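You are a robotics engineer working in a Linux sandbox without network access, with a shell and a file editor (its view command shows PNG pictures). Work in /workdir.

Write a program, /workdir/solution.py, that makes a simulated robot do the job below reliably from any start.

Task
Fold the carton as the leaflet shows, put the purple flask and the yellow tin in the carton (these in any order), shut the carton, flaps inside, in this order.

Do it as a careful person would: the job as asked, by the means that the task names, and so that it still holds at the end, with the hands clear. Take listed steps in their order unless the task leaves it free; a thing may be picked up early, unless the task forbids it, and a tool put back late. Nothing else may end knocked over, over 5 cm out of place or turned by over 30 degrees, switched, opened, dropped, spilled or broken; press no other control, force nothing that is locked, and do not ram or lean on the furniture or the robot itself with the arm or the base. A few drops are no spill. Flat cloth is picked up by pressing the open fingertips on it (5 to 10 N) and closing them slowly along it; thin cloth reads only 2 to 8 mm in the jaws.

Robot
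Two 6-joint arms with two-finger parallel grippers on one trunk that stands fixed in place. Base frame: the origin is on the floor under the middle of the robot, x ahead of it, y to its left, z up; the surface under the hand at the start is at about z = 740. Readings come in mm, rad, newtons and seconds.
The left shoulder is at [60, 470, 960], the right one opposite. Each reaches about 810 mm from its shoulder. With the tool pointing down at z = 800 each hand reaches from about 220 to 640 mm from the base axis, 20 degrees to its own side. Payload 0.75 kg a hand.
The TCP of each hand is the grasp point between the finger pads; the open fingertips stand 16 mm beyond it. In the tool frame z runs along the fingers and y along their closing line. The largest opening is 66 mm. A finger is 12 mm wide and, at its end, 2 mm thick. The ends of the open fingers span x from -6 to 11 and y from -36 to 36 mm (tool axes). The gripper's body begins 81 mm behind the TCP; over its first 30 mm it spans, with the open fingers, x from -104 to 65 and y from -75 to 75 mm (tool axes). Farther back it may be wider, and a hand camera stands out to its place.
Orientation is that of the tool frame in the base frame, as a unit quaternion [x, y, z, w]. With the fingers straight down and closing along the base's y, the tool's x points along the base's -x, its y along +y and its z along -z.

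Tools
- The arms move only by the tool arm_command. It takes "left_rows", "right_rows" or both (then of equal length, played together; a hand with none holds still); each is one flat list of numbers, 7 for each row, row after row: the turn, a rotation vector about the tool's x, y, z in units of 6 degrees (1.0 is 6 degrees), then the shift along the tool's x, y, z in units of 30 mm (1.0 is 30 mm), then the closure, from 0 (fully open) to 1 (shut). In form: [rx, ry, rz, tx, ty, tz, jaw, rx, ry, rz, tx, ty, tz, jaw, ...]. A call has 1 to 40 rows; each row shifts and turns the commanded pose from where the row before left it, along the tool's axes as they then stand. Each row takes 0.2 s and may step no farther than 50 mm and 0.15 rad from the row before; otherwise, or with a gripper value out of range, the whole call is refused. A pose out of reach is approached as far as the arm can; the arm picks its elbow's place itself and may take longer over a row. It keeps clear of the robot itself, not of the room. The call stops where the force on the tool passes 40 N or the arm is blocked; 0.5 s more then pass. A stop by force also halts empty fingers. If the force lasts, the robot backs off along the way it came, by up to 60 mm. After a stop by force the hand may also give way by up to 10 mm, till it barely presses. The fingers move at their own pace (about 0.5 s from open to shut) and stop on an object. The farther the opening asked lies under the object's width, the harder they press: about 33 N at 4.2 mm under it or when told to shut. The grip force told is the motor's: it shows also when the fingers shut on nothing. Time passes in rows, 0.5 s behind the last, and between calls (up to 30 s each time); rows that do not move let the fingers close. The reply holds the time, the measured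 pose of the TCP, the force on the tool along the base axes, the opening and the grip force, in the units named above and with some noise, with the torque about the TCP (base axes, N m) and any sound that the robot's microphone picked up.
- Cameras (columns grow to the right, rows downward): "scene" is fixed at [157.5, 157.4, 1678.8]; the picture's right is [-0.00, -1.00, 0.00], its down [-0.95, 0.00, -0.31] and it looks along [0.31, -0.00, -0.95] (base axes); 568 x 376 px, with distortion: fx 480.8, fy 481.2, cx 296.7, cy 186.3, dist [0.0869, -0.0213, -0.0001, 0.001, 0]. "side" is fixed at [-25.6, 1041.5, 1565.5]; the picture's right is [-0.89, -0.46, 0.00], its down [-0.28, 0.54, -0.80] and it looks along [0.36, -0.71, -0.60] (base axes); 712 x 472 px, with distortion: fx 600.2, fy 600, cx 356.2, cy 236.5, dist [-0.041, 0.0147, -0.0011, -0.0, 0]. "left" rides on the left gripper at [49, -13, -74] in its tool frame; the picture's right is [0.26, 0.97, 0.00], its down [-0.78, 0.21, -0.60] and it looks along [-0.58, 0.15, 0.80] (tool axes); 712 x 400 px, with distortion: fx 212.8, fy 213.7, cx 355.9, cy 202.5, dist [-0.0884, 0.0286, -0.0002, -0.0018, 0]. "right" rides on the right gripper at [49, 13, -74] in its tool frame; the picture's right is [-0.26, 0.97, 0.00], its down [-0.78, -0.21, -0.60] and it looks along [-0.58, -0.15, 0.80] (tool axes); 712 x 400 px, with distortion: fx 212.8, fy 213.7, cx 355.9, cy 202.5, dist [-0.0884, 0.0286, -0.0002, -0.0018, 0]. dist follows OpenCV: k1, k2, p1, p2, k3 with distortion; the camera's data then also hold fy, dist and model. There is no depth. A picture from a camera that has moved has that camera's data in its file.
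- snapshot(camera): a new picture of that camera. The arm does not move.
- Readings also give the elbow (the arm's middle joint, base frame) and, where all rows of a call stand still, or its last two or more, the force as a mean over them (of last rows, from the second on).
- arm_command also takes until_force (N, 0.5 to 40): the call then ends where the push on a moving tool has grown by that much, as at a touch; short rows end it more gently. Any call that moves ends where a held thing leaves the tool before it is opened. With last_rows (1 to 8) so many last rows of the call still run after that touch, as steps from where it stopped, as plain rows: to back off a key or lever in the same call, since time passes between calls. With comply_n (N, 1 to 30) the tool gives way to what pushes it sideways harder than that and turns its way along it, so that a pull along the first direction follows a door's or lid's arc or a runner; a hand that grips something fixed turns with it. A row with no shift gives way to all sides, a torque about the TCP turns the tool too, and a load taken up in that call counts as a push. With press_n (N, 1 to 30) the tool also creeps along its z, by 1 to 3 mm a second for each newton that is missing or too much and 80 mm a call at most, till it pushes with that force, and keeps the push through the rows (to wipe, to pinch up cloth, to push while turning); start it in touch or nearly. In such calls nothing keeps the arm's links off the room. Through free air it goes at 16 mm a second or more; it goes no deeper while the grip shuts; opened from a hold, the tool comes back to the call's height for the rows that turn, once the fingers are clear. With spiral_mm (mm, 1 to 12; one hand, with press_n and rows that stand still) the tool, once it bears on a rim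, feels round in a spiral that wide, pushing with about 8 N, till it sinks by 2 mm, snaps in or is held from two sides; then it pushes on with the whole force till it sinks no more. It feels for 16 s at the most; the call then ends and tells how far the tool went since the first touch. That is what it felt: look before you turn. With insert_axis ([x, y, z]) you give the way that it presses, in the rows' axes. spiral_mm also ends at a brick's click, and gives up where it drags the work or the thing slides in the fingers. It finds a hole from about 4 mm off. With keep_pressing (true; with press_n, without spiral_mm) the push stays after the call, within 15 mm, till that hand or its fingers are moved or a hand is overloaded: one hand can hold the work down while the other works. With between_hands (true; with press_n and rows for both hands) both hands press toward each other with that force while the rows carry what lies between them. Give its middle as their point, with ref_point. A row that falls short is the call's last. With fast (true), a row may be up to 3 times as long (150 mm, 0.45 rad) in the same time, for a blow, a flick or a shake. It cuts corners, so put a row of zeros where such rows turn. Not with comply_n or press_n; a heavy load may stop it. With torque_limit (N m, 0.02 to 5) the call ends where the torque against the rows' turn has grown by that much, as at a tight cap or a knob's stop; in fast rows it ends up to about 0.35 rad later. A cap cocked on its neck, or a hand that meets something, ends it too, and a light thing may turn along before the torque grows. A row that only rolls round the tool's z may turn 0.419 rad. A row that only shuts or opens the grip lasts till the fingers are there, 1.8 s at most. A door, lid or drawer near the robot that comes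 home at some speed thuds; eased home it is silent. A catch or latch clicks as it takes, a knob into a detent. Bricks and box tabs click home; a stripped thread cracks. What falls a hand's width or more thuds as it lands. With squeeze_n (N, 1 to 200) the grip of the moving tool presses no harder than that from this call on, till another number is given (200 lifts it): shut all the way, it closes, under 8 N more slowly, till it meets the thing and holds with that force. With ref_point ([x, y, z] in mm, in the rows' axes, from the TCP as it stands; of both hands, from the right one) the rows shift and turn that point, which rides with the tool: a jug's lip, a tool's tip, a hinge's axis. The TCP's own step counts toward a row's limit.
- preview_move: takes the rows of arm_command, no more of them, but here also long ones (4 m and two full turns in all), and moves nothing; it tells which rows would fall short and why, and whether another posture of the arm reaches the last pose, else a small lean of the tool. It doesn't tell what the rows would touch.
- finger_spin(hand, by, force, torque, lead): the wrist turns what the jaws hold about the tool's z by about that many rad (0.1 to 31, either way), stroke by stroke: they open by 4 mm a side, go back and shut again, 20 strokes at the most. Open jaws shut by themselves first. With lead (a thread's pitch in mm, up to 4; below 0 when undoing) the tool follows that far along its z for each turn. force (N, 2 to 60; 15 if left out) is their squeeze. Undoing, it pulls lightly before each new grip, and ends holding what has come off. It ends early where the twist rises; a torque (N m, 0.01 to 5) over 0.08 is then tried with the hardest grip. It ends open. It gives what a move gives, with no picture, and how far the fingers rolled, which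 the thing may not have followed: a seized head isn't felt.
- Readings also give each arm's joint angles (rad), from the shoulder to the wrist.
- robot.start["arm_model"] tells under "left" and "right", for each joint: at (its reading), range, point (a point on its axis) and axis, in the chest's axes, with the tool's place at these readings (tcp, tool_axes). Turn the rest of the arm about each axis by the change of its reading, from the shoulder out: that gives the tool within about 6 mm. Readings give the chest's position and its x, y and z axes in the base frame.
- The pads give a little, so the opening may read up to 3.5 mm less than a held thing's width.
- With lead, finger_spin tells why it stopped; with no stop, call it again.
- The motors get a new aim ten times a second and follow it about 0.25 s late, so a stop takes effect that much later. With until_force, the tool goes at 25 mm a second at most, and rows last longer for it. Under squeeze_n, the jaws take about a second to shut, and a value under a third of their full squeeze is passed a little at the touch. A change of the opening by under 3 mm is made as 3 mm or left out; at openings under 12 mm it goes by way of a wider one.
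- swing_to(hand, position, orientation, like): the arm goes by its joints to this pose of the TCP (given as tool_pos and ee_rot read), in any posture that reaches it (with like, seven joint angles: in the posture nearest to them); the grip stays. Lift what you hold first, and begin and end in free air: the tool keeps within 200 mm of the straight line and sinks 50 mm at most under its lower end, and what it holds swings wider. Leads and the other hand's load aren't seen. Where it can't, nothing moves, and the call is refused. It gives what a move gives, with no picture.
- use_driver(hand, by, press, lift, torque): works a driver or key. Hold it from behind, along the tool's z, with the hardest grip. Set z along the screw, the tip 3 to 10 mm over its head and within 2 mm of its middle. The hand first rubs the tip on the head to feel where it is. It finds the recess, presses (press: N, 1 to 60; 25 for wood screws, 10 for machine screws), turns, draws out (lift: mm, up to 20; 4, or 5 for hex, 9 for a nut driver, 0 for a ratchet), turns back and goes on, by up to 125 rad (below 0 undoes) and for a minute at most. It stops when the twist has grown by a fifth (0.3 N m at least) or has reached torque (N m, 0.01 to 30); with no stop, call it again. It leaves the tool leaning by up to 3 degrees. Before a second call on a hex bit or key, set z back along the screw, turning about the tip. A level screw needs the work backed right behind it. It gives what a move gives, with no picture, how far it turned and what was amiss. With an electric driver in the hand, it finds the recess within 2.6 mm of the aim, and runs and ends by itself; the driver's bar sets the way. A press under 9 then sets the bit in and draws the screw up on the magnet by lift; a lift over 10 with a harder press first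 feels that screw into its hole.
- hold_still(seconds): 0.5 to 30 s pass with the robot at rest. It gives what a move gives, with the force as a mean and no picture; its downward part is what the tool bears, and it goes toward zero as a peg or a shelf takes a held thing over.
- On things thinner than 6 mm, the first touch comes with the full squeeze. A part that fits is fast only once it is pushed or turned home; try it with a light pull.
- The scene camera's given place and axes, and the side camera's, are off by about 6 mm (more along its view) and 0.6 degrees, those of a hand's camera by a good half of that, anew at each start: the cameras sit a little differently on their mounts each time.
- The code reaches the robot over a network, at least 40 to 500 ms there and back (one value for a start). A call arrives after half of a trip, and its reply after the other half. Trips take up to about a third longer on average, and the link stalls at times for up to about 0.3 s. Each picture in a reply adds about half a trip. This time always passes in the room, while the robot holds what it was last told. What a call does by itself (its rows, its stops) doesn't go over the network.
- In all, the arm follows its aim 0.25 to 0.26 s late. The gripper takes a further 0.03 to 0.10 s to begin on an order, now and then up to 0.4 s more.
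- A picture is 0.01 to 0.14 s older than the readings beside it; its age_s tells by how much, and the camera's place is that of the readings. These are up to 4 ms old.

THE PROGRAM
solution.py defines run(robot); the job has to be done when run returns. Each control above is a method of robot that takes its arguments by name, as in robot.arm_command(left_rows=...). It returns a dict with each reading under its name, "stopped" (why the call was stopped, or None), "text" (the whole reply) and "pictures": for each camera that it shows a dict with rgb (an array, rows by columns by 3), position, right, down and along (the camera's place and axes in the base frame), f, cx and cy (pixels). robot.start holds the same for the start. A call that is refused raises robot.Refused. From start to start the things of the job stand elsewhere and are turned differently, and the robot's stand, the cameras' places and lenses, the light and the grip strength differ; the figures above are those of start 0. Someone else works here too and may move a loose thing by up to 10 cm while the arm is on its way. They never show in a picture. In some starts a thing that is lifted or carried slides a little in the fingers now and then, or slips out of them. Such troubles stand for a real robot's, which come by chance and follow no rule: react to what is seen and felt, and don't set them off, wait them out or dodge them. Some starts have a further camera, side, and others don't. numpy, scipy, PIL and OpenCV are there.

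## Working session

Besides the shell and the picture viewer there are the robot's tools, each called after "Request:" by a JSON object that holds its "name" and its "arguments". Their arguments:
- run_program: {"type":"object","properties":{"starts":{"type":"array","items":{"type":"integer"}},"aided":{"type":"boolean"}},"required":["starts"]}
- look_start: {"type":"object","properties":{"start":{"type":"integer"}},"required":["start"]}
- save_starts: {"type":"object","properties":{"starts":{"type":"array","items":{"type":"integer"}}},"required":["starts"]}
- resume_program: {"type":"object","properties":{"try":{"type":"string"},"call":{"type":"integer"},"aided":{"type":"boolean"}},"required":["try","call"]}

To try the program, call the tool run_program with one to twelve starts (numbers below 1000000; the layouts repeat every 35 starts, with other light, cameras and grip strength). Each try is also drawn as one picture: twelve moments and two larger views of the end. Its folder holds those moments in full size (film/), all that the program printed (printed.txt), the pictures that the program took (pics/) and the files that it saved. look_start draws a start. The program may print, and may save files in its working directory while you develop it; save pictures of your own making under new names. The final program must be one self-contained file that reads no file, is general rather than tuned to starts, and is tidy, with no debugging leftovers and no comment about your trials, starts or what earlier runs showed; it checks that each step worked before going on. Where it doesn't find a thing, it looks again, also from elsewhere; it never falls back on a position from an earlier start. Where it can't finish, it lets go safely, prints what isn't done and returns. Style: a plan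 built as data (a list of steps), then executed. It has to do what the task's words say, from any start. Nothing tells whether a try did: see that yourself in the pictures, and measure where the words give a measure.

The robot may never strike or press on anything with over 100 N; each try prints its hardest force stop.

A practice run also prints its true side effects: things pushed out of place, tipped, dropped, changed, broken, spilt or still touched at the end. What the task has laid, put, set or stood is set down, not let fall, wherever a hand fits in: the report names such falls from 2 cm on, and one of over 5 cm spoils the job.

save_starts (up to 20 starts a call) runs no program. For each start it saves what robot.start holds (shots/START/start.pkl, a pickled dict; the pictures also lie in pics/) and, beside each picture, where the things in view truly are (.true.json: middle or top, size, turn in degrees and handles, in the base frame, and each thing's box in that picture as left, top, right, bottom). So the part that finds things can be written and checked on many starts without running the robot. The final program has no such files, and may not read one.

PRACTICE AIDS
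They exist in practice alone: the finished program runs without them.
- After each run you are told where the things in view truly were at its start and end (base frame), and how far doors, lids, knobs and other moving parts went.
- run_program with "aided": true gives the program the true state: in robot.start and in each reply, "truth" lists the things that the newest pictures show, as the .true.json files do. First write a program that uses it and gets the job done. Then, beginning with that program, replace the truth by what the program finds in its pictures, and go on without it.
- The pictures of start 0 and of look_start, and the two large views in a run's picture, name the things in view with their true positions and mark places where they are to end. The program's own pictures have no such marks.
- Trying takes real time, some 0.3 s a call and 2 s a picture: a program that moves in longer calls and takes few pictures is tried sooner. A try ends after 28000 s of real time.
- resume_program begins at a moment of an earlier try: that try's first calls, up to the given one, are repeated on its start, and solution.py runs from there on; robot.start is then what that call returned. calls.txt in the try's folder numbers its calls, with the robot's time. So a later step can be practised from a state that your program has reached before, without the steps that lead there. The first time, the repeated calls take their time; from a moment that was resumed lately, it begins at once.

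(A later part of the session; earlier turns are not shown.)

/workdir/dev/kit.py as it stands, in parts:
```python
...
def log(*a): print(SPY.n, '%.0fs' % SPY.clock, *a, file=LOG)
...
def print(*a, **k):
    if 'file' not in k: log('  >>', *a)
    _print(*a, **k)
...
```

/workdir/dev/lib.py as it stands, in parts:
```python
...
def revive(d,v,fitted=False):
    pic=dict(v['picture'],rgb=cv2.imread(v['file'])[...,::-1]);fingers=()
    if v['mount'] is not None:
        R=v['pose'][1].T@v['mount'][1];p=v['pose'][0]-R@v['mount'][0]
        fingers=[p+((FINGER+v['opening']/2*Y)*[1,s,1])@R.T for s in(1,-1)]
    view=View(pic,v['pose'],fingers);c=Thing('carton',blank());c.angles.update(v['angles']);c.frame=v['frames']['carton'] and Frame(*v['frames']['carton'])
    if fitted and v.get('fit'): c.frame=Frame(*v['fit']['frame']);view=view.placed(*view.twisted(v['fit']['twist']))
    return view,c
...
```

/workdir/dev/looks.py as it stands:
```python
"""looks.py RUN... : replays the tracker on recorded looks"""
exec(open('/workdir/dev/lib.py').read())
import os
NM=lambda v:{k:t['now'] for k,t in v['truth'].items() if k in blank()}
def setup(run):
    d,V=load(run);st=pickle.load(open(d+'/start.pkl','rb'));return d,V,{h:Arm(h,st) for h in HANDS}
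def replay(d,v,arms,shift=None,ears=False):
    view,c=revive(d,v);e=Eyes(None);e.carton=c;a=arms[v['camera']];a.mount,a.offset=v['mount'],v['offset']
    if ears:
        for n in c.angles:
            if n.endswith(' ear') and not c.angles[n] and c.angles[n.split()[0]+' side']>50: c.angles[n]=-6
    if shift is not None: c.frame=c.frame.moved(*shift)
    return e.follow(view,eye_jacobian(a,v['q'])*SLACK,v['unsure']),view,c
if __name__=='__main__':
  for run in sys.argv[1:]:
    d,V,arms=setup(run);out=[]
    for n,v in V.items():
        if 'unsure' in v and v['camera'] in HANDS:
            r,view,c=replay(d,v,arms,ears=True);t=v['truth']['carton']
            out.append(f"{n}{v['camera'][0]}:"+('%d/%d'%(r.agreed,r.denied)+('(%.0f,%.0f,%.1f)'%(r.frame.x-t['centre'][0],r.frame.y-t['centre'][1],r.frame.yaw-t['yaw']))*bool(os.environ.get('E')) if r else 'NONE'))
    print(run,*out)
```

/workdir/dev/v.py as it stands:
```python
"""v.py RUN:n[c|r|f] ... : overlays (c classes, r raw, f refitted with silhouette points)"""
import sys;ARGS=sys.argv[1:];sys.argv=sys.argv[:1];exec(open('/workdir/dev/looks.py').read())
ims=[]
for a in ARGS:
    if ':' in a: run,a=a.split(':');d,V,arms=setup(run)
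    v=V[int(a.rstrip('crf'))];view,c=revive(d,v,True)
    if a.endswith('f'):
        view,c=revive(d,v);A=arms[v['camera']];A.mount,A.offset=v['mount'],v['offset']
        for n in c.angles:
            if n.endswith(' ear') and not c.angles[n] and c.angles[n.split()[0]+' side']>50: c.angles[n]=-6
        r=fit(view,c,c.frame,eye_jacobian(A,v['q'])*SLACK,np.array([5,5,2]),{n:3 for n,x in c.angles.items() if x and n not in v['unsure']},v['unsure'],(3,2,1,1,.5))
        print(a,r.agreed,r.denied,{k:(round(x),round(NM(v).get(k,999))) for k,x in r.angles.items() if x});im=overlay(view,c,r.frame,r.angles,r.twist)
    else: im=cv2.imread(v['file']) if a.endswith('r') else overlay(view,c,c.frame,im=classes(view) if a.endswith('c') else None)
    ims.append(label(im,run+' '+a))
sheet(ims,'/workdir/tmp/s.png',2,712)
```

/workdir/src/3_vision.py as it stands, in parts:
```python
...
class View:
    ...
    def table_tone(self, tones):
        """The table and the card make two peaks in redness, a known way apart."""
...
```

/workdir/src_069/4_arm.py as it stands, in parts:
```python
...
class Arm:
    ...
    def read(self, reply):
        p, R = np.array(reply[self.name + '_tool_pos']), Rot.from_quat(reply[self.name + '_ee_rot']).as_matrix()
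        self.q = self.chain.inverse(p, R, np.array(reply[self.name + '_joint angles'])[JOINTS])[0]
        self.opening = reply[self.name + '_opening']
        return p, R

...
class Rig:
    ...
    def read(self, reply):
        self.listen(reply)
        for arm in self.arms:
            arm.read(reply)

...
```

```bash
cd /workdir; awk '/STEP 7/,/STEP 10/' runs/084_start19/log.txt | cut -c1-210; awk '/STEP 14/,0' runs/084_start14/log.txt | grep -v "look scene\|scene carton" | cut -c1-170 | head -50
```

```text
135 432s STEP 7 bend the inner wall
136 438s   l(34 197 50) e(-0 -3 -0) F(-2 5 5) o12.2/12   
137 438s   look left (365.1 44.9 1.1) err(0.1 -2.1 0.1) 61/0 tw(-0.7 -0.1 -0.4)
138 445s   l(35 196 3) e(0 -4 -0) F(-3 7 -3) o12.2/12 r(28 -133 51) e(-3 2 1) F(-0 -3 2) o11.6/12   
139 445s   look right (364.4 44.4 1.2) err(-0.6 -2.6 0.2) 85/0 tw(0.8 0.1 -0.3)
141 461s    carton=299,34,742,-1,0 
142 461s   look scene (298.6 30.6 -0.7) err(-0.4 -3.4 0.3) 273/2 tw(0.0 0.0 0.0)
142 461s   spot scene carton (298.6 30.6 -0.7) err(-0.4 -3.4 0.3)
143 466s   r(-0 -159 25) e(-0 1 -0) F(-1 -2 2) o65.6/66   
144 466s   look right (297.2 30.4 -0.9) err(-1.8 -3.6 0.1) 70/0 tw(-0.0 -0.1 -0.5)
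145 470s   r(-1 -155 -0) e(-1 -1 -0) F(1 4 -18) o63.6/63   
146 471s   r(-1 -155 -0) e(-1 -1 -0) F(1 5 -20) o60.9/60   
147 472s   r(-1 -155 -1) e(-1 -1 -1) F(-0 3 -16) o57.8/56   
148 474s   r(-1 -153 0) e(-1 1 0) F(0 3 -17) o56.1/53   
149 480s   r(-0 -93 4) e(-0 5 1) F(-0 5 -22) o51.0/46  carton=299,38,742,-1,0 inner=16 top=30 
150 483s   r(0 -154 38) e(0 5 4) F(0 -3 -5) o66.0/66  carton=299,34,742,-1,0 inner=2 top=11 
151 486s   r(-1 -159 27) e(-1 1 2) F(1 1 -3) o66.0/66   
152 486s   look right (297.1 30.3 -0.7) err(-1.9 -3.7 0.3) 72/0 tw(-0.3 0.0 -0.6)
153 492s   l(-2 -81 52) e(-2 -3 2) F(-1 5 2) o29.9/30 r(1 -166 42) e(1 0 2) F(1 2 -2) o0.0/0   
154 492s   look left (297.8 29.4 -0.5) err(-1.2 -4.6 0.5) 59/0 tw(-0.5 0.4 -0.8)
155 501s   l(-3 -80 3) e(-3 -2 0) F(-0 1 -16) o30.3/30 r(1 -98 27) e(1 1 2) F(-0 3 -4) o0.0/0  inner=14 top=105 
156 506s   held top=108
157 510s   l(-3 -80 3) e(-3 -2 0) F(0 2 -17) o30.3/30 r(1 -134 70) e(1 0 -0) F(-1 -0 1) o0.0/0  inner=5 top=62 
159 524s   r(-1 -106 136) e(-1 4 1) F(-0 -2 -1) o66.0/66   
160 524s   look right (299.5 31.9 -0.0) err(0.5 -3.1 -0.0) 64/0 tw(0.0 0.4 1.0)
160 524s   measure top 66.0 true 62
161 529s STEP 8 raise the front wall and roll it over the ears
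162 534s   l(-5 38 51) e(-5 -2 1) F(3 0 -1) o17.7/18   
163 534s   look left (299.3 30.9 -0.2) err(0.3 -4.1 -0.2) 34/2 tw(-0.1 0.4 -0.4)
164 541s   l(-4 37 3) e(-4 -3 -0) F(0 6 -14) o17.7/18 r(0 -165 44) e(0 0 -1) F(-2 -4 2) o66.0/66   
165 541s   look right (298.4 32.3 -0.3) err(-0.6 -2.7 -0.3) 190/2 tw(0.4 0.4 0.8)
166 548s   r(0 -72 31) e(0 3 3) F(0 5 -3) o44.2/44  nfear=98 top=58 front=91 ffear=97 
167 549s   r(-0 -73 28) e(-0 2 -0) F(-3 -4 3) o37.1/37  carton=299,36,741,0,0 
168 551s   r(0 -75 27) e(0 1 -1) F(-1 -0 -5) o32.3/31  nside=87 inner=9 nfear=100 top=81 fside=87 ffear=100 
169 552s   r(1 -73 29) e(1 2 2) F(-1 1 -9) o29.2/29  nside=90 inner=20 top=87 fside=90 
170 554s   r(0 -74 23) e(0 2 1) F(-0 2 -10) o29.2/29  inner=34 nfear=94 top=98 ffear=94 
171 556s   r(1 -73 18) e(1 4 4) F(0 3 -11) o28.2/29  inner=42 
172 557s   r(2 -73 12) e(2 4 6) F(1 5 -12) o28.6/29  inner=49 
173 559s   r(2 -73 10) e(2 3 4) F(-2 -2 0) o22.1/20  inner=61 nfear=89 top=96 front=88 ffear=89 
174 561s   r(2 -57 12) e(2 8 6) F(-1 -7 -5) o18.0/17  nside=88 inner=89 top=78 fside=88 
175 562s    ! arm_command stopped in row 2 (right hand): the held thing left the tool; the commanded pose is now the measured one
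178 566s   r(1 -62 9) e(1 3 3) F(-1 -4 -3) o15.0/14  inner=107 top=70 
179 567s    ! arm_command stopped in row 5 (right hand): the held thing left the tool; the commanded pose is now the measured one
182 570s   r(1 -64 8) e(1 2 2) F(-0 -3 -5) o10.5/11  inner=102 top=79 front=90 
183 572s   r(1 -64 8) e(1 2 2) F(-0 -3 -5) o9.9/8   
184 574s    ! arm_command heard: click, click
184 574s   r(1 -64 5) e(1 2 -1) F(-1 -4 -2) o11.6/11  inner=100 top=81 
185 576s   r(0 -64 5) e(0 2 -1) F(-1 -3 -2) o15.6/14   
188 594s   r(0 -60 134) e(0 0 -1) F(-2 -3 3) o65.6/66  inner=98 
189 594s   look right (297.5 31.6 -0.4) err(-2.5 -5.4 -0.4) 59/0 tw(0.2 -0.2 -0.1)
189 594s   measure front 91.5 true 89
190 599s STEP 9 lock the tabs
191 603s   r(-3 -66 100) e(-3 3 0) F(0 -3 2) o59.5/60   
192 603s   look right (297.6 34.5 -0.5) err(-2.4 -2.5 -0.5) 179/5 tw(-0.2 -0.1 0.0)
193 612s STEP 10 make room for the lid
333 1060s STEP 14 put the yellow tin in the carton
334 1060s   spot scene yellow tin (583.0 10.0 0.0) err(-2.0 -5.0 -0.0)
335 1065s   l(190 55 76) e(1 -3 2) F(1 0 -2) o66.0/66   
336 1065s   spot left yellow tin (586.5 10.5 0.0) err(1.5 -4.5 -0.0)
337 1069s   l(222 23 15) e(-0 -3 2) F(2 -0 -2) o50.8/0  ytin=584,12,754,10,0 
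338 1073s   l(158 77 15) e(2 -1 2) F(0 -1 -4) o50.8/0  ytin=519,65,753,-35,0 
340 1081s   spot scene yellow tin NOT SEEN
341 1081s   spot side yellow tin (526.0 38.5 0.0) err(7.0 -26.5 0.0)
342 1085s   r(5 1 138) e(5 1 3) F(1 3 -6) o65.8/66   
343 1085s   look right (365.4 -23.0 2.2) err(-0.6 -2.0 -0.8) 156/0 tw(0.0 -0.2 0.5)
344 1093s   l(153 71 86) e(1 -5 2) F(2 -1 -4) o66.0/66   
345 1093s   spot left yellow tin NOT SEEN
345 1093s   >> Trouble with "put the yellow tin in the carton": the yellow tin has gone
348 1096s   l(154 70 89) e(-0 -0 2) F(2 -2 -3) o66.0/66   
351 1101s   spot scene yellow tin NOT SEEN
352 1101s   spot side yellow tin (524.5 38.5 0.0) err(5.5 -26.5 0.0)
353 1106s   r(0 0 136) e(0 0 1) F(0 1 -1) o65.8/66   
354 1106s   look right (365.2 -22.9 2.1) err(-0.8 -1.9 -0.9) 157/0 tw(-0.1 -0.2 0.5)
355 1114s   l(152 77 86) e(1 1 1) F(1 -1 -1) o66.0/66   
356 1114s   spot left yellow tin NOT SEEN
356 1114s   >> Trouble with "put the yellow tin in the carton": the yellow tin has gone
359 1117s   l(152 76 88) e(-0 -0 2) F(2 -2 -3) o66.0/66   
362 1122s   spot scene yellow tin NOT SEEN
363 1122s   spot side yellow tin (526.0 38.5 0.0) err(7.0 -26.5 0.0)
364 1127s   r(2 -1 135) e(2 -1 -0) F(-2 -1 2) o65.8/66   
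365 1127s   look right (365.2 -23.2 2.1) err(-0.8 -2.2 -0.9) 162/0 tw(0.1 -0.0 0.9)
366 1135s   l(152 76 87) e(-0 -0 2) F(1 -1 -2) o66.0/66   
367 1135s   spot left yellow tin NOT SEEN
367 1135s   >> Trouble with "put the yellow tin in the carton": the yellow tin has gone
370 1138s   l(152 75 88) e(0 -0 1) F(1 -1 -2) o66.0/66   
373 1143s   spot scene yellow tin NOT SEEN
374 1143s   spot side yellow tin (524.5 38.5 0.0) err(5.5 -26.5 0.0)
375 1148s   r(0 0 133) e(0 0 -2) F(-2 -3 4) o65.8/66   
376 1148s   look right (365.3 -22.8 2.2) err(-0.7 -1.8 -0.8) 159/0 tw(0.1 -0.2 0.7)
377 1156s   l(151 75 86) e(1 -1 2) F(-1 1 0) o66.0/66   
378 1156s   spot left yellow tin (520.5 60.0 0.0) err(1.5 -5.0 0.0)
378 1156s   >> Trouble with "put the yellow tin in the carton": the yellow tin has been moved
381 1159s   l(152 74 88) e(-0 -0 1) F(1 -1 -1) o66.0/66   
384 1164s   spot scene yellow tin NOT SEEN
385 1164s   spot side yellow tin (526.0 38.5 0.0) err(7.0 -26.5 0.0)
386 1169s   r(3 4 133) e(3 4 -2) F(-1 -1 -1) o65.8/66   
387 1169s   look right (365.1 -23.0 2.1) err(-0.9 -2.0 -0.9) 152/0 tw(0.1 -0.2 0.5)
388 1177s   l(153 75 85) e(1 -1 1) F(-0 0 -1) o66.0/66   
389 1177s   spot left yellow tin (519.0 60.0 0.0) err(0.0 -5.0 0.0)
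389 1177s   >> Trouble with "put the yellow tin in the carton": the yellow tin has been moved
389 1177s   >> FAILED 14 put the yellow tin in the carton
391 1182s   >> END carton=366,-21,741,3,0 pflask=557,236,753,168,0 ytin=519,65,753,-35,0 back=21 fbear=91 fwing=100 nbear=91 fside=88 nwing=98 flap=54 nside=88 front=89 f
```

```bash
cd /workdir; awk '/STEP 11/,0' runs/084_start19/log.txt | grep -v "e(.*o6[0-9]\.[0-9]/6[03] *$\|e(.*/5[0-9] *$" | cut -c1-190 | head -150; python3 dev/v.py 084_start14:340r 340c 341c 345c
```

```text
194 612s STEP 11 fold the lid's wings
195 618s   l(0 200 48) e(0 -0 -2) F(-2 3 6) o11.9/12   
196 618s   look left (298.8 33.9 0.0) err(-1.2 -2.1 0.0) 34/1 tw(-0.6 0.2 -0.5)
197 626s   l(2 200 2) e(2 -0 -1) F(-3 4 -5) o11.6/12 r(-2 21 49) e(-2 1 -1) F(-0 -3 2) o12.2/12   
198 626s   look right (297.3 34.5 0.1) err(-1.7 -2.5 0.1) 39/4 tw(0.4 -0.3 -0.0)
200 641s    carton=358,-14,742,0,0 
201 641s   look scene (358.1 -18.5 -0.3) err(0.1 -4.5 -0.3) 530/0 tw(0.0 0.0 0.0)
201 641s   spot scene carton (358.1 -18.5 -0.3) err(0.1 -4.5 -0.3)
202 647s   r(1 131 49) e(1 1 -1) F(-1 -3 1) o29.9/30   
203 647s   look right (356.6 -17.8 -0.7) err(-1.4 -3.8 -0.7) 97/1 tw(-0.2 -0.4 -0.6)
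204 655s   l(112 193 24) e(-1 -2 -1) F(-2 2 3) o65.6/66 r(-0 130 2) e(-0 -0 -0) F(0 1 -20) o29.9/30   
205 655s   look left (356.4 -15.7 -0.1) err(-1.6 -0.7 0.9) 82/0 tw(-1.2 0.1 -1.0)
210 666s   l(47 197 2) e(-2 2 -1) F(-5 1 -15) o57.1/48  fwing=5 
211 668s   l(111 196 6) e(-1 1 0) F(1 -1 -1) o64.6/66  fwing=1 
212 670s   l(113 195 26) e(0 0 1) F(0 -1 -1) o64.6/66   
213 670s   look left (356.0 -15.2 0.5) err(-1.0 -0.2 0.5) 78/0 tw(-1.1 0.4 -0.9)
218 682s   l(50 199 2) e(1 4 -1) F(-7 -0 -17) o43.9/44  carton=357,-14,742,2,0 fwing=9 
219 685s   l(110 195 17) e(-2 -0 -1) F(1 0 1) o66.0/66   
220 687s   l(114 196 24) e(1 1 -1) F(-2 1 3) o66.0/66   
221 687s   look left (354.9 -14.7 2.0) err(-2.1 -0.7 0.0) 71/2 tw(-1.2 0.3 -0.8)
226 700s   l(52 199 2) e(3 4 -1) F(-7 -2 -19) o46.2/44  carton=358,-13,742,4,0 fwing=37 
227 703s   l(109 198 17) e(-3 3 -2) F(3 -2 -1) o66.0/66  fwing=15 
228 705s   l(113 195 25) e(1 -0 0) F(-0 0 0) o66.0/66   
229 705s   look left (354.4 -13.3 3.8) err(-3.6 -0.3 -0.2) 78/0 tw(-1.6 0.2 -0.8)
230 712s   l(57 195 9) e(-1 -0 -1) F(-2 0 -6) o66.0/66 r(4 126 2) e(-8 2 -1) F(8 5 -22) o30.3/30  carton=361,-12,742,5,0 fwing=163 
231 718s   held fwing=171
232 722s   l(87 196 69) e(2 1 -1) F(0 -1 -1) o66.0/66 r(4 127 2) e(-8 2 -0) F(4 2 -21) o30.3/30  fwing=99 
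233 727s   l(-111 195 23) e(1 -0 -2) F(-3 3 7) o66.0/66   
234 727s   look left (356.1 -15.0 4.3) err(-4.9 -3.0 -0.7) 51/0 tw(-0.9 1.0 -1.4)
235 729s    ! arm_command left hand out of reach, approached as far as the arm can: row 5 (row 5: the arm would meet the robot's body; short by 8.0 mm and 0.017 rad)
235 729s   >> Trouble with "fold the lid's wings": a move went out of reach
238 733s   l(-110 195 2) e(-1 0 -0) F(0 0 1) o66.0/66 r(4 128 4) e(0 0 1) F(0 1 -1) o40.8/40   
241 744s   look scene (360.4 -17.6 5.1) err(0.4 -5.6 0.1) 594/0 tw(0.0 0.0 0.0)
241 744s   spot scene carton (360.4 -17.6 5.1) err(0.4 -5.6 0.1)
242 748s   l(2 192 135) e(2 2 -0) F(-1 -1 0) o66.0/66   
243 748s   look left (359.7 -16.9 5.1) err(-0.3 -4.9 0.1) 214/0 tw(0.1 -0.3 0.6)
243 748s   measure far wing 100.5 true 99
243 748s   measure near wing 6.0 true 0
244 756s   l(-1 201 49) e(-1 1 -1) F(-1 1 3) o12.2/12   
245 756s   look left (361.2 -16.1 4.8) err(1.2 -4.1 -0.2) 47/1 tw(0.4 -0.4 0.6)
246 763s   l(1 201 3) e(1 1 1) F(-1 -0 -10) o11.9/12 r(-1 19 51) e(-1 -1 1) F(1 2 -1) o12.2/12   
247 763s   look right (360.7 -13.5 5.1) err(-0.3 -0.5 0.1) 54/0 tw(0.4 -0.4 0.9)
249 776s    carton=365,-19,742,2,0 
250 776s   look scene (364.6 -24.4 2.5) err(-0.4 -5.4 0.5) 599/0 tw(0.0 0.0 0.0)
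250 776s   spot scene carton (364.6 -24.4 2.5) err(-0.4 -5.4 0.5)
251 782s   r(-3 130 49) e(-3 0 -1) F(-0 -2 1) o29.6/30   
252 782s   look right (362.4 -22.7 2.0) err(-2.6 -3.7 0.0) 80/1 tw(-0.4 -0.7 -0.4)
253 791s   l(-115 196 25) e(-3 1 -0) F(1 1 3) o66.0/66 r(0 131 3) e(0 1 -0) F(-2 -5 -16) o29.2/30   
254 791s   look left (361.1 -22.2 2.2) err(-3.9 -3.2 0.2) 50/0 tw(-0.2 0.6 -1.1)
256 796s   l(-106 199 -1) e(0 4 -1) F(3 -3 -19) o59.8/60   
259 801s   l(-49 198 1) e(1 3 -2) F(2 -1 -17) o56.4/46  nwing=4 
260 803s   l(-113 197 6) e(-2 2 0) F(2 -2 -3) o66.0/66  nwing=2 
261 805s   l(-113 196 24) e(-0 1 -1) F(-0 0 2) o66.0/66   
262 805s   look left (360.6 -22.4 1.9) err(-3.4 -2.4 -0.1) 51/0 tw(-0.3 0.9 -1.4)
264 810s   l(-107 199 -1) e(-0 4 -1) F(3 -2 -16) o59.5/60   
267 818s   l(-50 199 1) e(-0 4 -1) F(6 -2 -18) o53.0/42  nwing=31 
268 820s   l(-112 196 19) e(-1 1 0) F(0 -0 0) o66.0/66  carton=364,-21,742,2,0 nwing=12 
269 822s   l(-113 194 25) e(-0 -1 -0) F(-0 1 2) o66.0/66   
270 822s   look left (360.5 -23.0 1.8) err(-3.5 -2.0 -0.2) 51/0 tw(-0.4 0.8 -1.2)
271 830s   l(-56 195 10) e(2 -0 -1) F(-1 4 1) o65.6/66 r(2 128 3) e(0 -2 -0) F(-3 0 -20) o29.2/30  nwing=158 
272 836s   held nwing=162
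273 840s   l(-87 195 68) e(-2 0 -2) F(0 2 4) o66.0/66 r(2 128 3) e(0 -2 -0) F(1 4 -22) o29.2/30  nwing=95 
275 855s   l(-0 190 137) e(-0 0 2) F(2 -3 -5) o66.0/66   
276 855s   look left (361.3 -25.6 1.1) err(-1.7 -3.6 0.1) 222/0 tw(0.1 0.2 0.6)
276 855s   measure far wing 100.5 true 99
276 855s   measure near wing 93.0 true 95
277 859s STEP 12 fold the lid's flap
278 864s   r(-2 130 48) e(-2 -0 -2) F(1 0 1) o29.6/30   
279 864s   look right (360.7 -24.4 0.6) err(-2.3 -2.4 -0.4) 69/0 tw(-0.3 -0.4 -0.5)
280 871s   l(-1 286 25) e(-1 -0 0) F(1 0 -0) o66.0/66 r(1 131 3) e(1 1 -0) F(-2 -4 -17) o29.2/30  carton=362,-22,742,1,0 
281 871s   look left (362.1 -24.5 0.8) err(0.1 -2.5 -0.2) 55/0 tw(0.1 0.0 0.7)
282 875s   l(-1 284 0) e(-1 4 0) F(0 -7 -20) o64.3/63   PEAK32
283 876s   l(-1 284 0) e(-1 4 0) F(-1 -6 -18) o60.5/60   PEAK30
286 880s   l(-1 279 1) e(-1 -1 1) F(-0 -0 -15) o53.7/50  flap=2 
287 885s   l(-1 226 3) e(-1 -0 1) F(1 -7 -21) o49.6/44  flap=32 PEAK32
288 886s    ! arm_command stopped in row 2 (left hand): the force on the tool passed its limit at 43 N (the readings are from after the stop); the commanded pose is now the measured one
288 886s   l(-1 279 19) e(-1 -6 -0) F(3 -1 -6) o54.4/66  flap=12 
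288 886s   >> Trouble with "fold the lid's flap": a move was cut short: stopped in row 2 (left hand): the force on the tool passed its limit at 43 N (the readings are from after the stop); t
291 889s   l(0 285 22) e(1 0 1) F(-0 -0 -2) o65.3/64 r(0 131 4) e(1 1 1) F(-0 -0 -0) o39.8/40  carton=362,-27,742,1,0 
293 896s   look scene (361.4 -32.2 0.9) err(-0.6 -5.2 -0.1) 620/0 tw(0.0 0.0 0.0)
293 896s   spot scene carton (361.4 -32.2 0.9) err(-0.6 -5.2 -0.1)
294 900s   l(3 229 135) e(3 -1 -0) F(-2 0 -0) o65.3/66   
295 900s   look left (362.1 -30.9 0.7) err(0.1 -3.9 -0.3) 73/0 tw(0.0 -0.5 0.5)
295 900s   measure flap 12.0 true 12
296 909s   r(-2 128 49) e(-2 -2 -1) F(1 2 -0) o29.9/30   
297 909s   look right (360.0 -30.0 0.2) err(-2.0 -3.0 -0.8) 73/1 tw(-0.1 -0.4 -0.4)
298 915s   l(-1 284 23) e(-1 -2 -2) F(-1 3 6) o65.3/66 r(-0 129 3) e(-0 -1 -0) F(1 3 -21) o29.9/30   
299 915s   look left (360.1 -29.1 0.5) err(-0.9 -1.1 -0.5) 17/0 tw(-0.3 0.2 -0.4)
299 915s   measure flap 1.5 true 12
300 915s   look left (360.2 -28.9 0.7) err(-0.8 -0.9 -0.3) 51/1 tw(-0.6 0.4 -0.7)
302 921s   l(-1 280 -1) e(-1 0 -1) F(-1 -3 -14) o59.5/60   
305 925s   l(-1 277 0) e(-1 -3 0) F(-0 -0 -15) o54.1/50  flap=14 
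306 930s   l(-1 225 2) e(-1 -1 -1) F(-0 -5 -17) o48.3/44  carton=361,-29,742,1,0 flap=45 
307 933s   l(-1 287 19) e(-1 2 0) F(0 -1 2) o65.6/66  flap=21 
308 935s   l(1 286 24) e(1 -0 -1) F(-1 0 0) o66.0/66   
309 935s   look left (360.9 -30.2 0.7) err(-0.1 -1.2 -0.3) 50/0 tw(-0.5 0.6 -0.5)
310 943s   l(0 253 21) e(0 1 -1) F(-0 -5 2) o0.0/0 r(0 130 3) e(0 -0 -0) F(2 7 -22) o29.9/30  carton=362,-27,742,1,0 flap=95 
311 948s   held flap=98
312 952s   l(-0 277 68) e(-0 2 -2) F(-0 -1 1) o0.0/0 r(1 130 2) e(0 -0 -0) F(1 3 -21) o29.9/30  flap=56 
314 964s   l(0 229 133) e(0 -1 -2) F(-1 1 3) o66.0/66   
315 964s   look left (361.5 -30.4 0.6) err(-0.5 -3.4 -0.4) 71/0 tw(0.1 -0.3 0.6)
315 964s   measure flap 54.0 true 56
316 968s STEP 13 loosen the back crease
318 973s   look right (361.9 -28.6 0.9) err(-0.1 -1.6 -0.1) 93/3 tw(0.6 -0.1 0.7)
320 979s   look left (362.9 -28.9 0.5) err(1.9 -1.9 -0.5) 68/1 tw(-0.2 -0.2 0.2)
321 982s   l(0 266 23) e(0 2 2) F(1 -3 -3) o2.0/0  flap=54 
322 989s   l(-1 160 172) e(-1 1 0) F(1 1 5) o2.0/0  back=48 lid=11 flap=55 
323 993s   held 
324 997s   l(0 235 105) e(0 2 -3) F(-2 0 4) o2.0/0  back=24 lid=2 
325 999s   l(1 236 105) e(1 2 -3) F(-2 -0 4) o36.0/36  carton=361,-29,741,0,0 back=20 lid=-0 
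327 1012s   l(-1 120 135) e(-1 -0 -0) F(0 1 1) o66.0/66   
328 1012s   look left (360.3 -29.4 0.5) err(-0.7 -1.4 0.5) 59/0 tw(0.5 0.5 -0.6)
328 1012s   measure back 19.5 true 20
329 1016s STEP 14 put the yellow tin in the carton
330 1016s   look scene (361.2 -33.7 0.6) err(0.2 -5.7 0.6) 653/0 tw(0.0 0.0 0.0)
330 1016s   spot scene carton (361.2 -33.7 0.6) err(0.2 -5.7 0.6)
330 1016s   spot scene yellow tin (557.5 -59.0 0.0) err(-0.5 -2.0 -0.0)
331 1021s   r(0 4 134) e(0 4 -1) F(-2 -5 3) o66.0/66   
332 1021s   look right (361.8 -30.9 0.7) err(0.8 -2.9 0.7) 149/0 tw(0.2 -0.2 1.0)
333 1029s   r(182 -54 84) e(2 3 2) F(0 -0 -2) o66.0/66   
334 1029s   spot right yellow tin (556.5 -60.0 0.0) err(-1.5 -3.0 -0.0)
335 1033s   r(196 -29 14) e(2 2 1) F(-1 -1 -0) o51.3/0  ytin=560,-57,753,170,0 
336 1039s   r(-29 26 17) e(-2 -1 1) F(1 2 -4) o51.3/0  ytin=334,-4,756,-159,0 
338 1050s   r(-1 0 135) e(-1 0 0) F(-0 -1 1) o66.0/66  carton=363,-28,741,0,0 ytin=336,-3,756,-159,0 
339 1050s   look right (362.9 -29.6 0.7) err(-0.1 -1.6 0.7) 146/1 tw(0.1 0.1 1.2)
339 1050s   spot right yellow tin (334.4 -2.6 0.7) err(-1.6 0.4 0.0)
340 1054s STEP 15 put the purple flask in the carton
341 1054s   look scene (362.6 -33.5 0.5) err(-0.4 -5.5 0.5) 652/1 tw(0.0 0.0 0.0)
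341 1054s   spot scene carton (362.6 -33.5 0.5) err(-0.4 -5.5 0.5)
341 1054s   spot scene purple flask (566.5 119.5 90.0) err(-0.5 -3.5 0.0)
342 1059s   r(1 -1 133) e(1 -1 -2) F(-3 -3 4) o66.0/66   
343 1059s   look right (363.1 -31.5 0.6) err(0.1 -3.5 0.6) 155/1 tw(0.2 -0.3 0.7)
344 1067s   l(180 151 86) e(-2 2 1) F(0 -0 0) o66.0/66   
345 1067s   spot left purple flask (568.5 123.0 90.0) err(1.5 0.0 0.0)
346 1072s   l(209 153 14) e(2 1 1) F(-1 0 -0) o41.1/0   
347 1080s   l(29 -10 19) e(-1 -0 4) F(1 -2 -4) o41.1/0  carton=358,-29,741,1,0 pflask=393,-24,756,0,1 ytin=331,-5,756,-159,0 
349 1091s   r(1 -2 134) e(1 -2 -1) F(-3 -3 5) o66.0/66   
350 1091s   look right (360.1 -31.5 1.0) err(2.1 -1.5 -0.0) 150/1 tw(0.9 0.0 1.3)
350 1091s   spot right purple flask (396.1 -34.5 -2.0) err(3.3 2.5 -1.0)
351 1095s STEP 16 shut the carton, flaps inside
352 1102s   r(-83 -60 59) e(2 -0 -1) F(-2 -2 2) o24.1/24   
353 1102s   look right (358.1 -29.5 0.7) err(0.1 0.5 -0.3) 187/0 tw(0.7 0.8 0.8)
354 1105s   r(-80 -21 21) e(1 -1 -1) F(-1 -1 -0) o24.1/24   
355 1109s   l(-2 288 19) e(-2 3 -1) F(0 -3 -0) o0.0/0 r(-81 -20 20) e(-0 -0 -2) F(-2 -4 -2) o2.0/0  carton=362,-29,747,1,4 pflask=395,-24,764,1,4 ytin=333,-5,760,-159,4 
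357 1118s   l(3 -22 111) e(3 2 2) F(1 -5 -3) o0.0/0  back=91 lid=55 
358 1123s   held pflask=395,-26,763,0,4
359 1124s   r(-80 -19 22) e(1 1 -0) F(-3 -7 5) o2.0/0  carton=363,-28,749,0,4 pflask=396,-24,765,0,4 ytin=335,-4,762,-160,4 
360 1126s   r(-80 -19 22) e(1 1 -0) F(-3 -6 5) o23.8/24  carton=358,-35,741,-1,0 pflask=396,-25,756,0,0 ytin=333,-6,756,-161,0 lid=52 
361 1134s   l(-0 -28 74) e(-0 2 -2) F(-0 -0 -1) o0.0/0 r(1 -141 95) e(1 -1 -0) F(0 2 -1) o23.8/24  pflask=396,-27,756,0,0 lid=70 
362 1134s   look right (358.2 -36.0 -0.3) err(0.2 -0.0 0.7) 76/0 tw(0.4 1.1 1.5)
```

View /workdir/tmp/s.png

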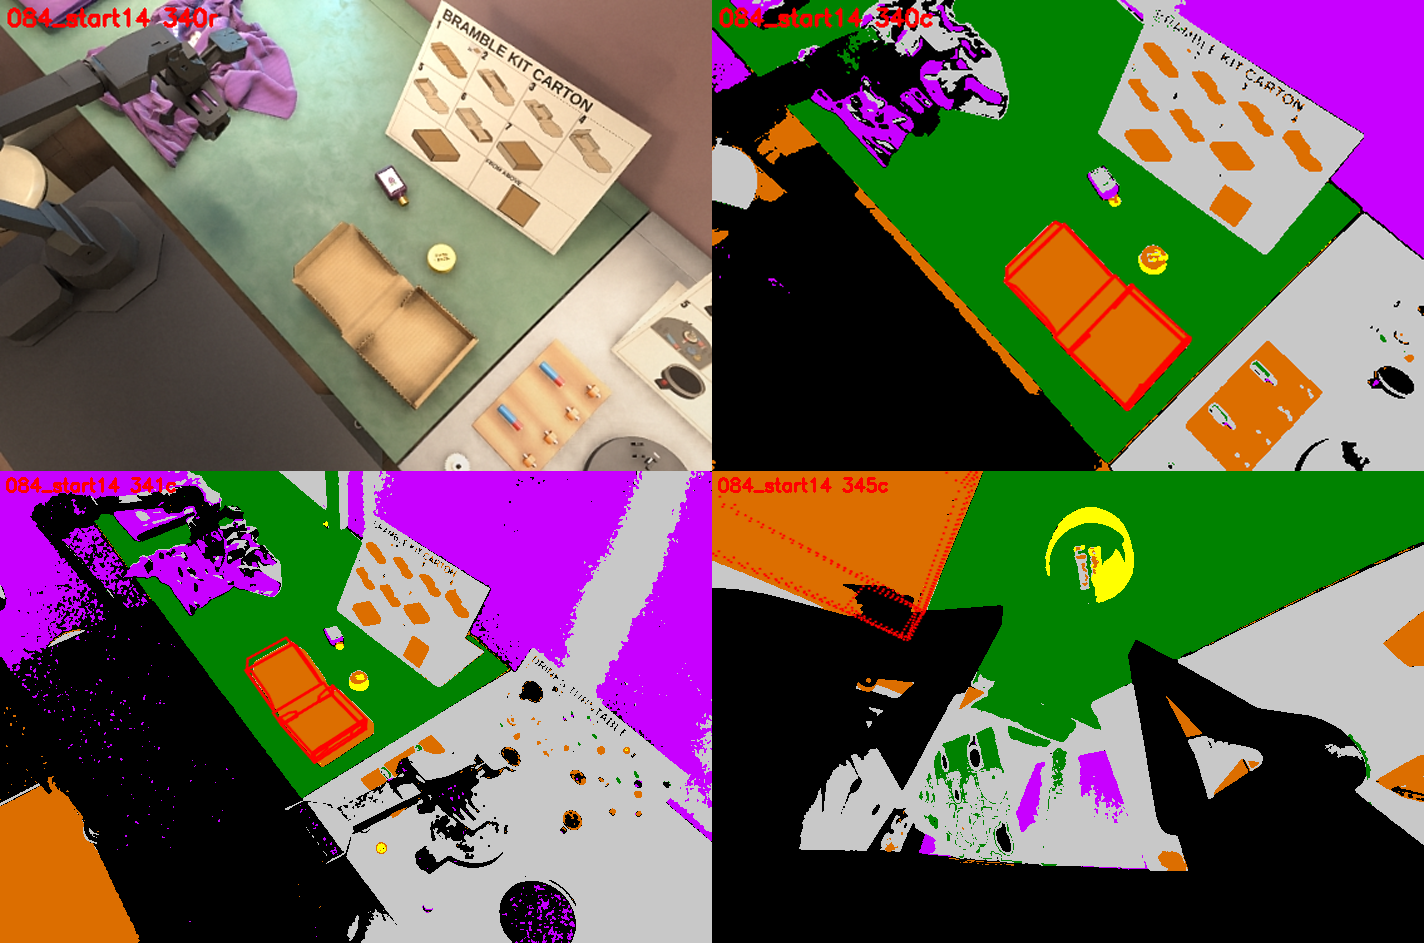

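```bash
cd /workdir; awk '$1>=361' runs/084_start19/log.txt | cut -c1-200 | head -60; python3 dev/v.py 084_start14:345r 336r 336c 378c; cat > tmp/c.py <<'EOF'
import sys;sys.argv=sys.argv[:1];exec(open('/workdir/dev/looks.py').read())
d,V,arms=setup('084_start14')
view,c=revive(d,V[345])
logs=np.log(view.rgb);tones=np.dstack([logs[...,0]-logs[...,1],logs[...,2]-logs[...,1],logs[...,1]]);t=view.table_tone(tones);print(t)
for u,v in ((350,80),(375,60),(400,70),(410,100),(375,45),(360,115),(450,60),(320,100),(150,50)): print((u,v),view.rgb[v,u].round(),(tones[v,u]-t).round(2))
EOF
python3 tmp/c.py
```

```text
361 1134s   l(-0 -28 74) e(-0 2 -2) F(-0 -0 -1) o0.0/0 r(1 -141 95) e(1 -1 -0) F(0 2 -1) o23.8/24  pflask=396,-27,756,0,0 lid=70 
362 1134s   look right (358.2 -36.0 -0.3) err(0.2 -0.0 0.7) 76/0 tw(0.4 1.1 1.5)
363 1141s   l(-1 77 31) e(-1 2 -1) F(1 -3 -1) o0.0/0 r(3 -73 73) e(3 1 0) F(-2 -3 2) o23.8/24  flap=59 
364 1143s   l(-0 77 31) e(-0 1 -1) F(0 -5 -0) o0.0/0 r(4 -63 63) e(4 -2 -1) F(-2 5 -0) o24.5/24  back=88 lid=78 flap=85 
365 1146s   r(3 -63 52) e(3 -0 8) F(2 9 -10) o24.5/24  lid=80 flap=89 
366 1149s    ! arm_command stopped in row 13 (right hand): the force on the tool passed its limit at 40 N (the readings are from after the stop); the commanded pose is now the measured one
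366 1149s   l(-2 80 28) e(-2 4 -4) F(-0 -2 2) o0.0/0 r(4 -43 68) e(4 7 27) F(3 3 -28) o23.5/24  carton=360,-34,741,-1,0 pflask=398,-25,756,0,0 ytin=335,-5,756,-160,0 back=85 nbear=89 lid=83 fbear=89 i
366 1149s   >> Trouble with "shut the carton, flaps inside": a move was cut short: stopped in row 13 (right hand): the force on the tool passed its limit at 40 N (the readings are from after the stop)
369 1153s   l(-1 80 28) e(0 -0 0) F(0 -1 -0) o9.9/10 r(4 -43 69) e(-1 0 1) F(1 1 -2) o34.0/34  carton=360,-39,741,0,0 pflask=398,-28,756,1,0 ytin=335,-10,756,-160,0 
371 1160s   look scene (357.6 -40.5 0.3) err(-2.4 -1.5 0.3) 394/0 tw(0.0 0.0 0.0)
371 1160s   spot scene carton (357.6 -40.5 0.3) err(-2.4 -1.5 0.3)
372 1164s   r(1 -19 136) e(1 1 1) F(-1 -2 0) o66.0/66   
373 1164s   look right (356.2 -39.1 0.6) err(-3.8 -0.1 0.6) 46/0 tw(0.5 -0.3 0.0)
373 1164s   measure lid 81.0 true 83
373 1164s   measure far wing 48.0 true 99
373 1164s   measure near wing 64.5 true 94
374 1172s   r(0 -49 103) e(0 3 3) F(1 0 -3) o59.8/60   
375 1172s   look right (358.0 -40.7 0.8) err(-2.0 -1.7 0.8) 227/0 tw(-0.2 0.1 -0.0)
376 1175s    ! arm_command stopped in row 14 (right hand): the force on the tool passed its limit at 44 N (the readings are from after the stop); the commanded pose is now the measured one
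376 1175s   r(3 -43 69) e(37 386 -161) F(-87 -439 414) o60.2/66  carton=365,-32,741,0,0 pflask=404,-21,756,1,0 ytin=341,-2,756,-161,0 inner=85 top=94 
376 1175s   >> Trouble with "shut the carton, flaps inside": a move was cut short: stopped in row 14 (right hand): the force on the tool passed its limit at 44 N (the readings are from after the stop)
379 1179s   r(3 -44 70) e(-0 -0 1) F(1 1 -2) o66.0/66  pflask=402,-22,756,1,0 ytin=339,-2,756,-161,0 nside=89 fside=89 
381 1183s   look scene (362.4 -31.7 -0.4) err(-1.6 0.3 -0.4) 312/0 tw(0.0 0.0 0.0)
381 1183s   spot scene carton (362.4 -31.7 -0.4) err(-1.6 0.3 -0.4)
382 1188s   r(1 -17 137) e(1 3 2) F(-0 -1 -2) o66.0/66   
383 1188s   look right (361.8 -33.0 -0.6) err(-2.2 -1.0 -0.6) 58/0 tw(-0.2 0.3 0.4)
383 1188s   measure lid 78.0 true 83
383 1188s   measure far wing 57.0 true 99
383 1188s   measure near wing 64.5 true 94
384 1195s   r(-3 -50 100) e(-3 2 0) F(0 -2 2) o59.8/60   
385 1195s   look right (362.2 -34.6 -0.1) err(-1.8 -2.6 -0.1) 208/3 tw(0.0 -0.2 -0.0)
386 1198s    ! arm_command stopped in row 8 (right hand): the force on the tool passed its limit at 46 N (the readings are from after the stop); the commanded pose is now the measured one
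386 1198s   r(3 -45 69) e(35 390 -161) F(-80 -435 403) o60.2/66  carton=369,-26,741,-1,0 pflask=407,-16,756,0,0 ytin=345,4,756,-161,0 
386 1198s   >> Trouble with "shut the carton, flaps inside": a move was cut short: stopped in row 8 (right hand): the force on the tool passed its limit at 46 N (the readings are from after the stop);
389 1202s   r(3 -45 70) e(-0 0 0) F(0 0 -1) o66.0/66   
391 1206s   look scene (365.8 -28.7 -0.9) err(-2.2 -2.7 0.1) 330/1 tw(0.0 0.0 0.0)
391 1206s   spot scene carton (365.8 -28.7 -0.9) err(-2.2 -2.7 0.1)
392 1210s   r(1 -17 135) e(1 3 -0) F(-1 -2 0) o66.0/66   
393 1210s   look right (365.6 -27.4 -1.2) err(-2.4 -1.4 -0.2) 58/0 tw(-0.0 -0.2 0.3)
393 1210s   measure lid 78.0 true 83
393 1210s   measure far wing 57.0 true 99
393 1210s   measure near wing 63.0 true 94
394 1217s   r(1 -50 100) e(1 2 -0) F(-2 -3 2) o59.8/60   
395 1217s   look right (366.2 -28.5 -0.7) err(-1.8 -2.5 0.3) 210/3 tw(0.2 -0.3 -0.2)
396 1220s    ! arm_command stopped in row 10 (right hand): the force on the tool passed its limit at 48 N (the readings are from after the stop); the commanded pose is now the measured one
396 1220s   r(3 -45 69) e(34 397 -161) F(-76 -434 393) o60.2/66  carton=372,-20,741,-1,0 pflask=411,-10,756,0,0 ytin=348,10,756,-162,0 
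396 1220s   >> Trouble with "shut the carton, flaps inside": a move was cut short: stopped in row 10 (right hand): the force on the tool passed its limit at 48 N (the readings are from after the stop)
399 1224s   r(3 -44 70) e(0 1 1) F(0 -0 -1) o66.0/66   
401 1228s   look scene (369.8 -23.4 -1.2) err(-2.2 -3.4 -0.2) 330/1 tw(0.0 0.0 0.0)
401 1228s   spot scene carton (369.8 -23.4 -1.2) err(-2.2 -3.4 -0.2)
402 1232s   r(-0 -23 135) e(-0 -3 -0) F(-1 -1 3) o66.0/66   
403 1232s   look right (369.8 -22.0 -1.5) err(-2.2 -2.0 -0.5) 54/0 tw(-0.0 -0.3 0.0)
403 1232s   measure lid 120.0 true 83
403 1232s   measure far wing 52.5 true 98
403 1232s   measure near wing 117.0 true 94
404 1237s   >> ok to 17
405 1237s   >> END carton=372,-20,741,-1,0 pflask=411,-10,756,0,0 ytin=348,10,756,-162,0 back=85 nbear=89 lid=83 nwing=94 nside=90 fbear=89 fwing=98 inner=84 nfear=90 top=95 flap=85 front=89 fside=90 
[-0.09 -0.22  5.01]
(350, 80) [227. 227. 155.] [ 0.1  -0.16  0.41]
(375, 60) [227. 228. 178.] [ 0.09 -0.03  0.42]
(400, 70) [226. 226. 160.] [ 0.09 -0.13  0.41]
(410, 100) [227. 212. 111.] [ 0.16 -0.43  0.34]
(375, 45) [164. 132.  34.] [ 0.32 -1.12 -0.13]
(360, 115) [228. 228. 229.] [0.09 0.22 0.42]
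(450, 60) [129. 143. 116.] [-0.01  0.01 -0.05]
(320, 100) [130. 136. 106.] [ 0.04 -0.03 -0.1 ]
(150, 50) [229. 204. 152.] [ 0.21 -0.08  0.31]
```

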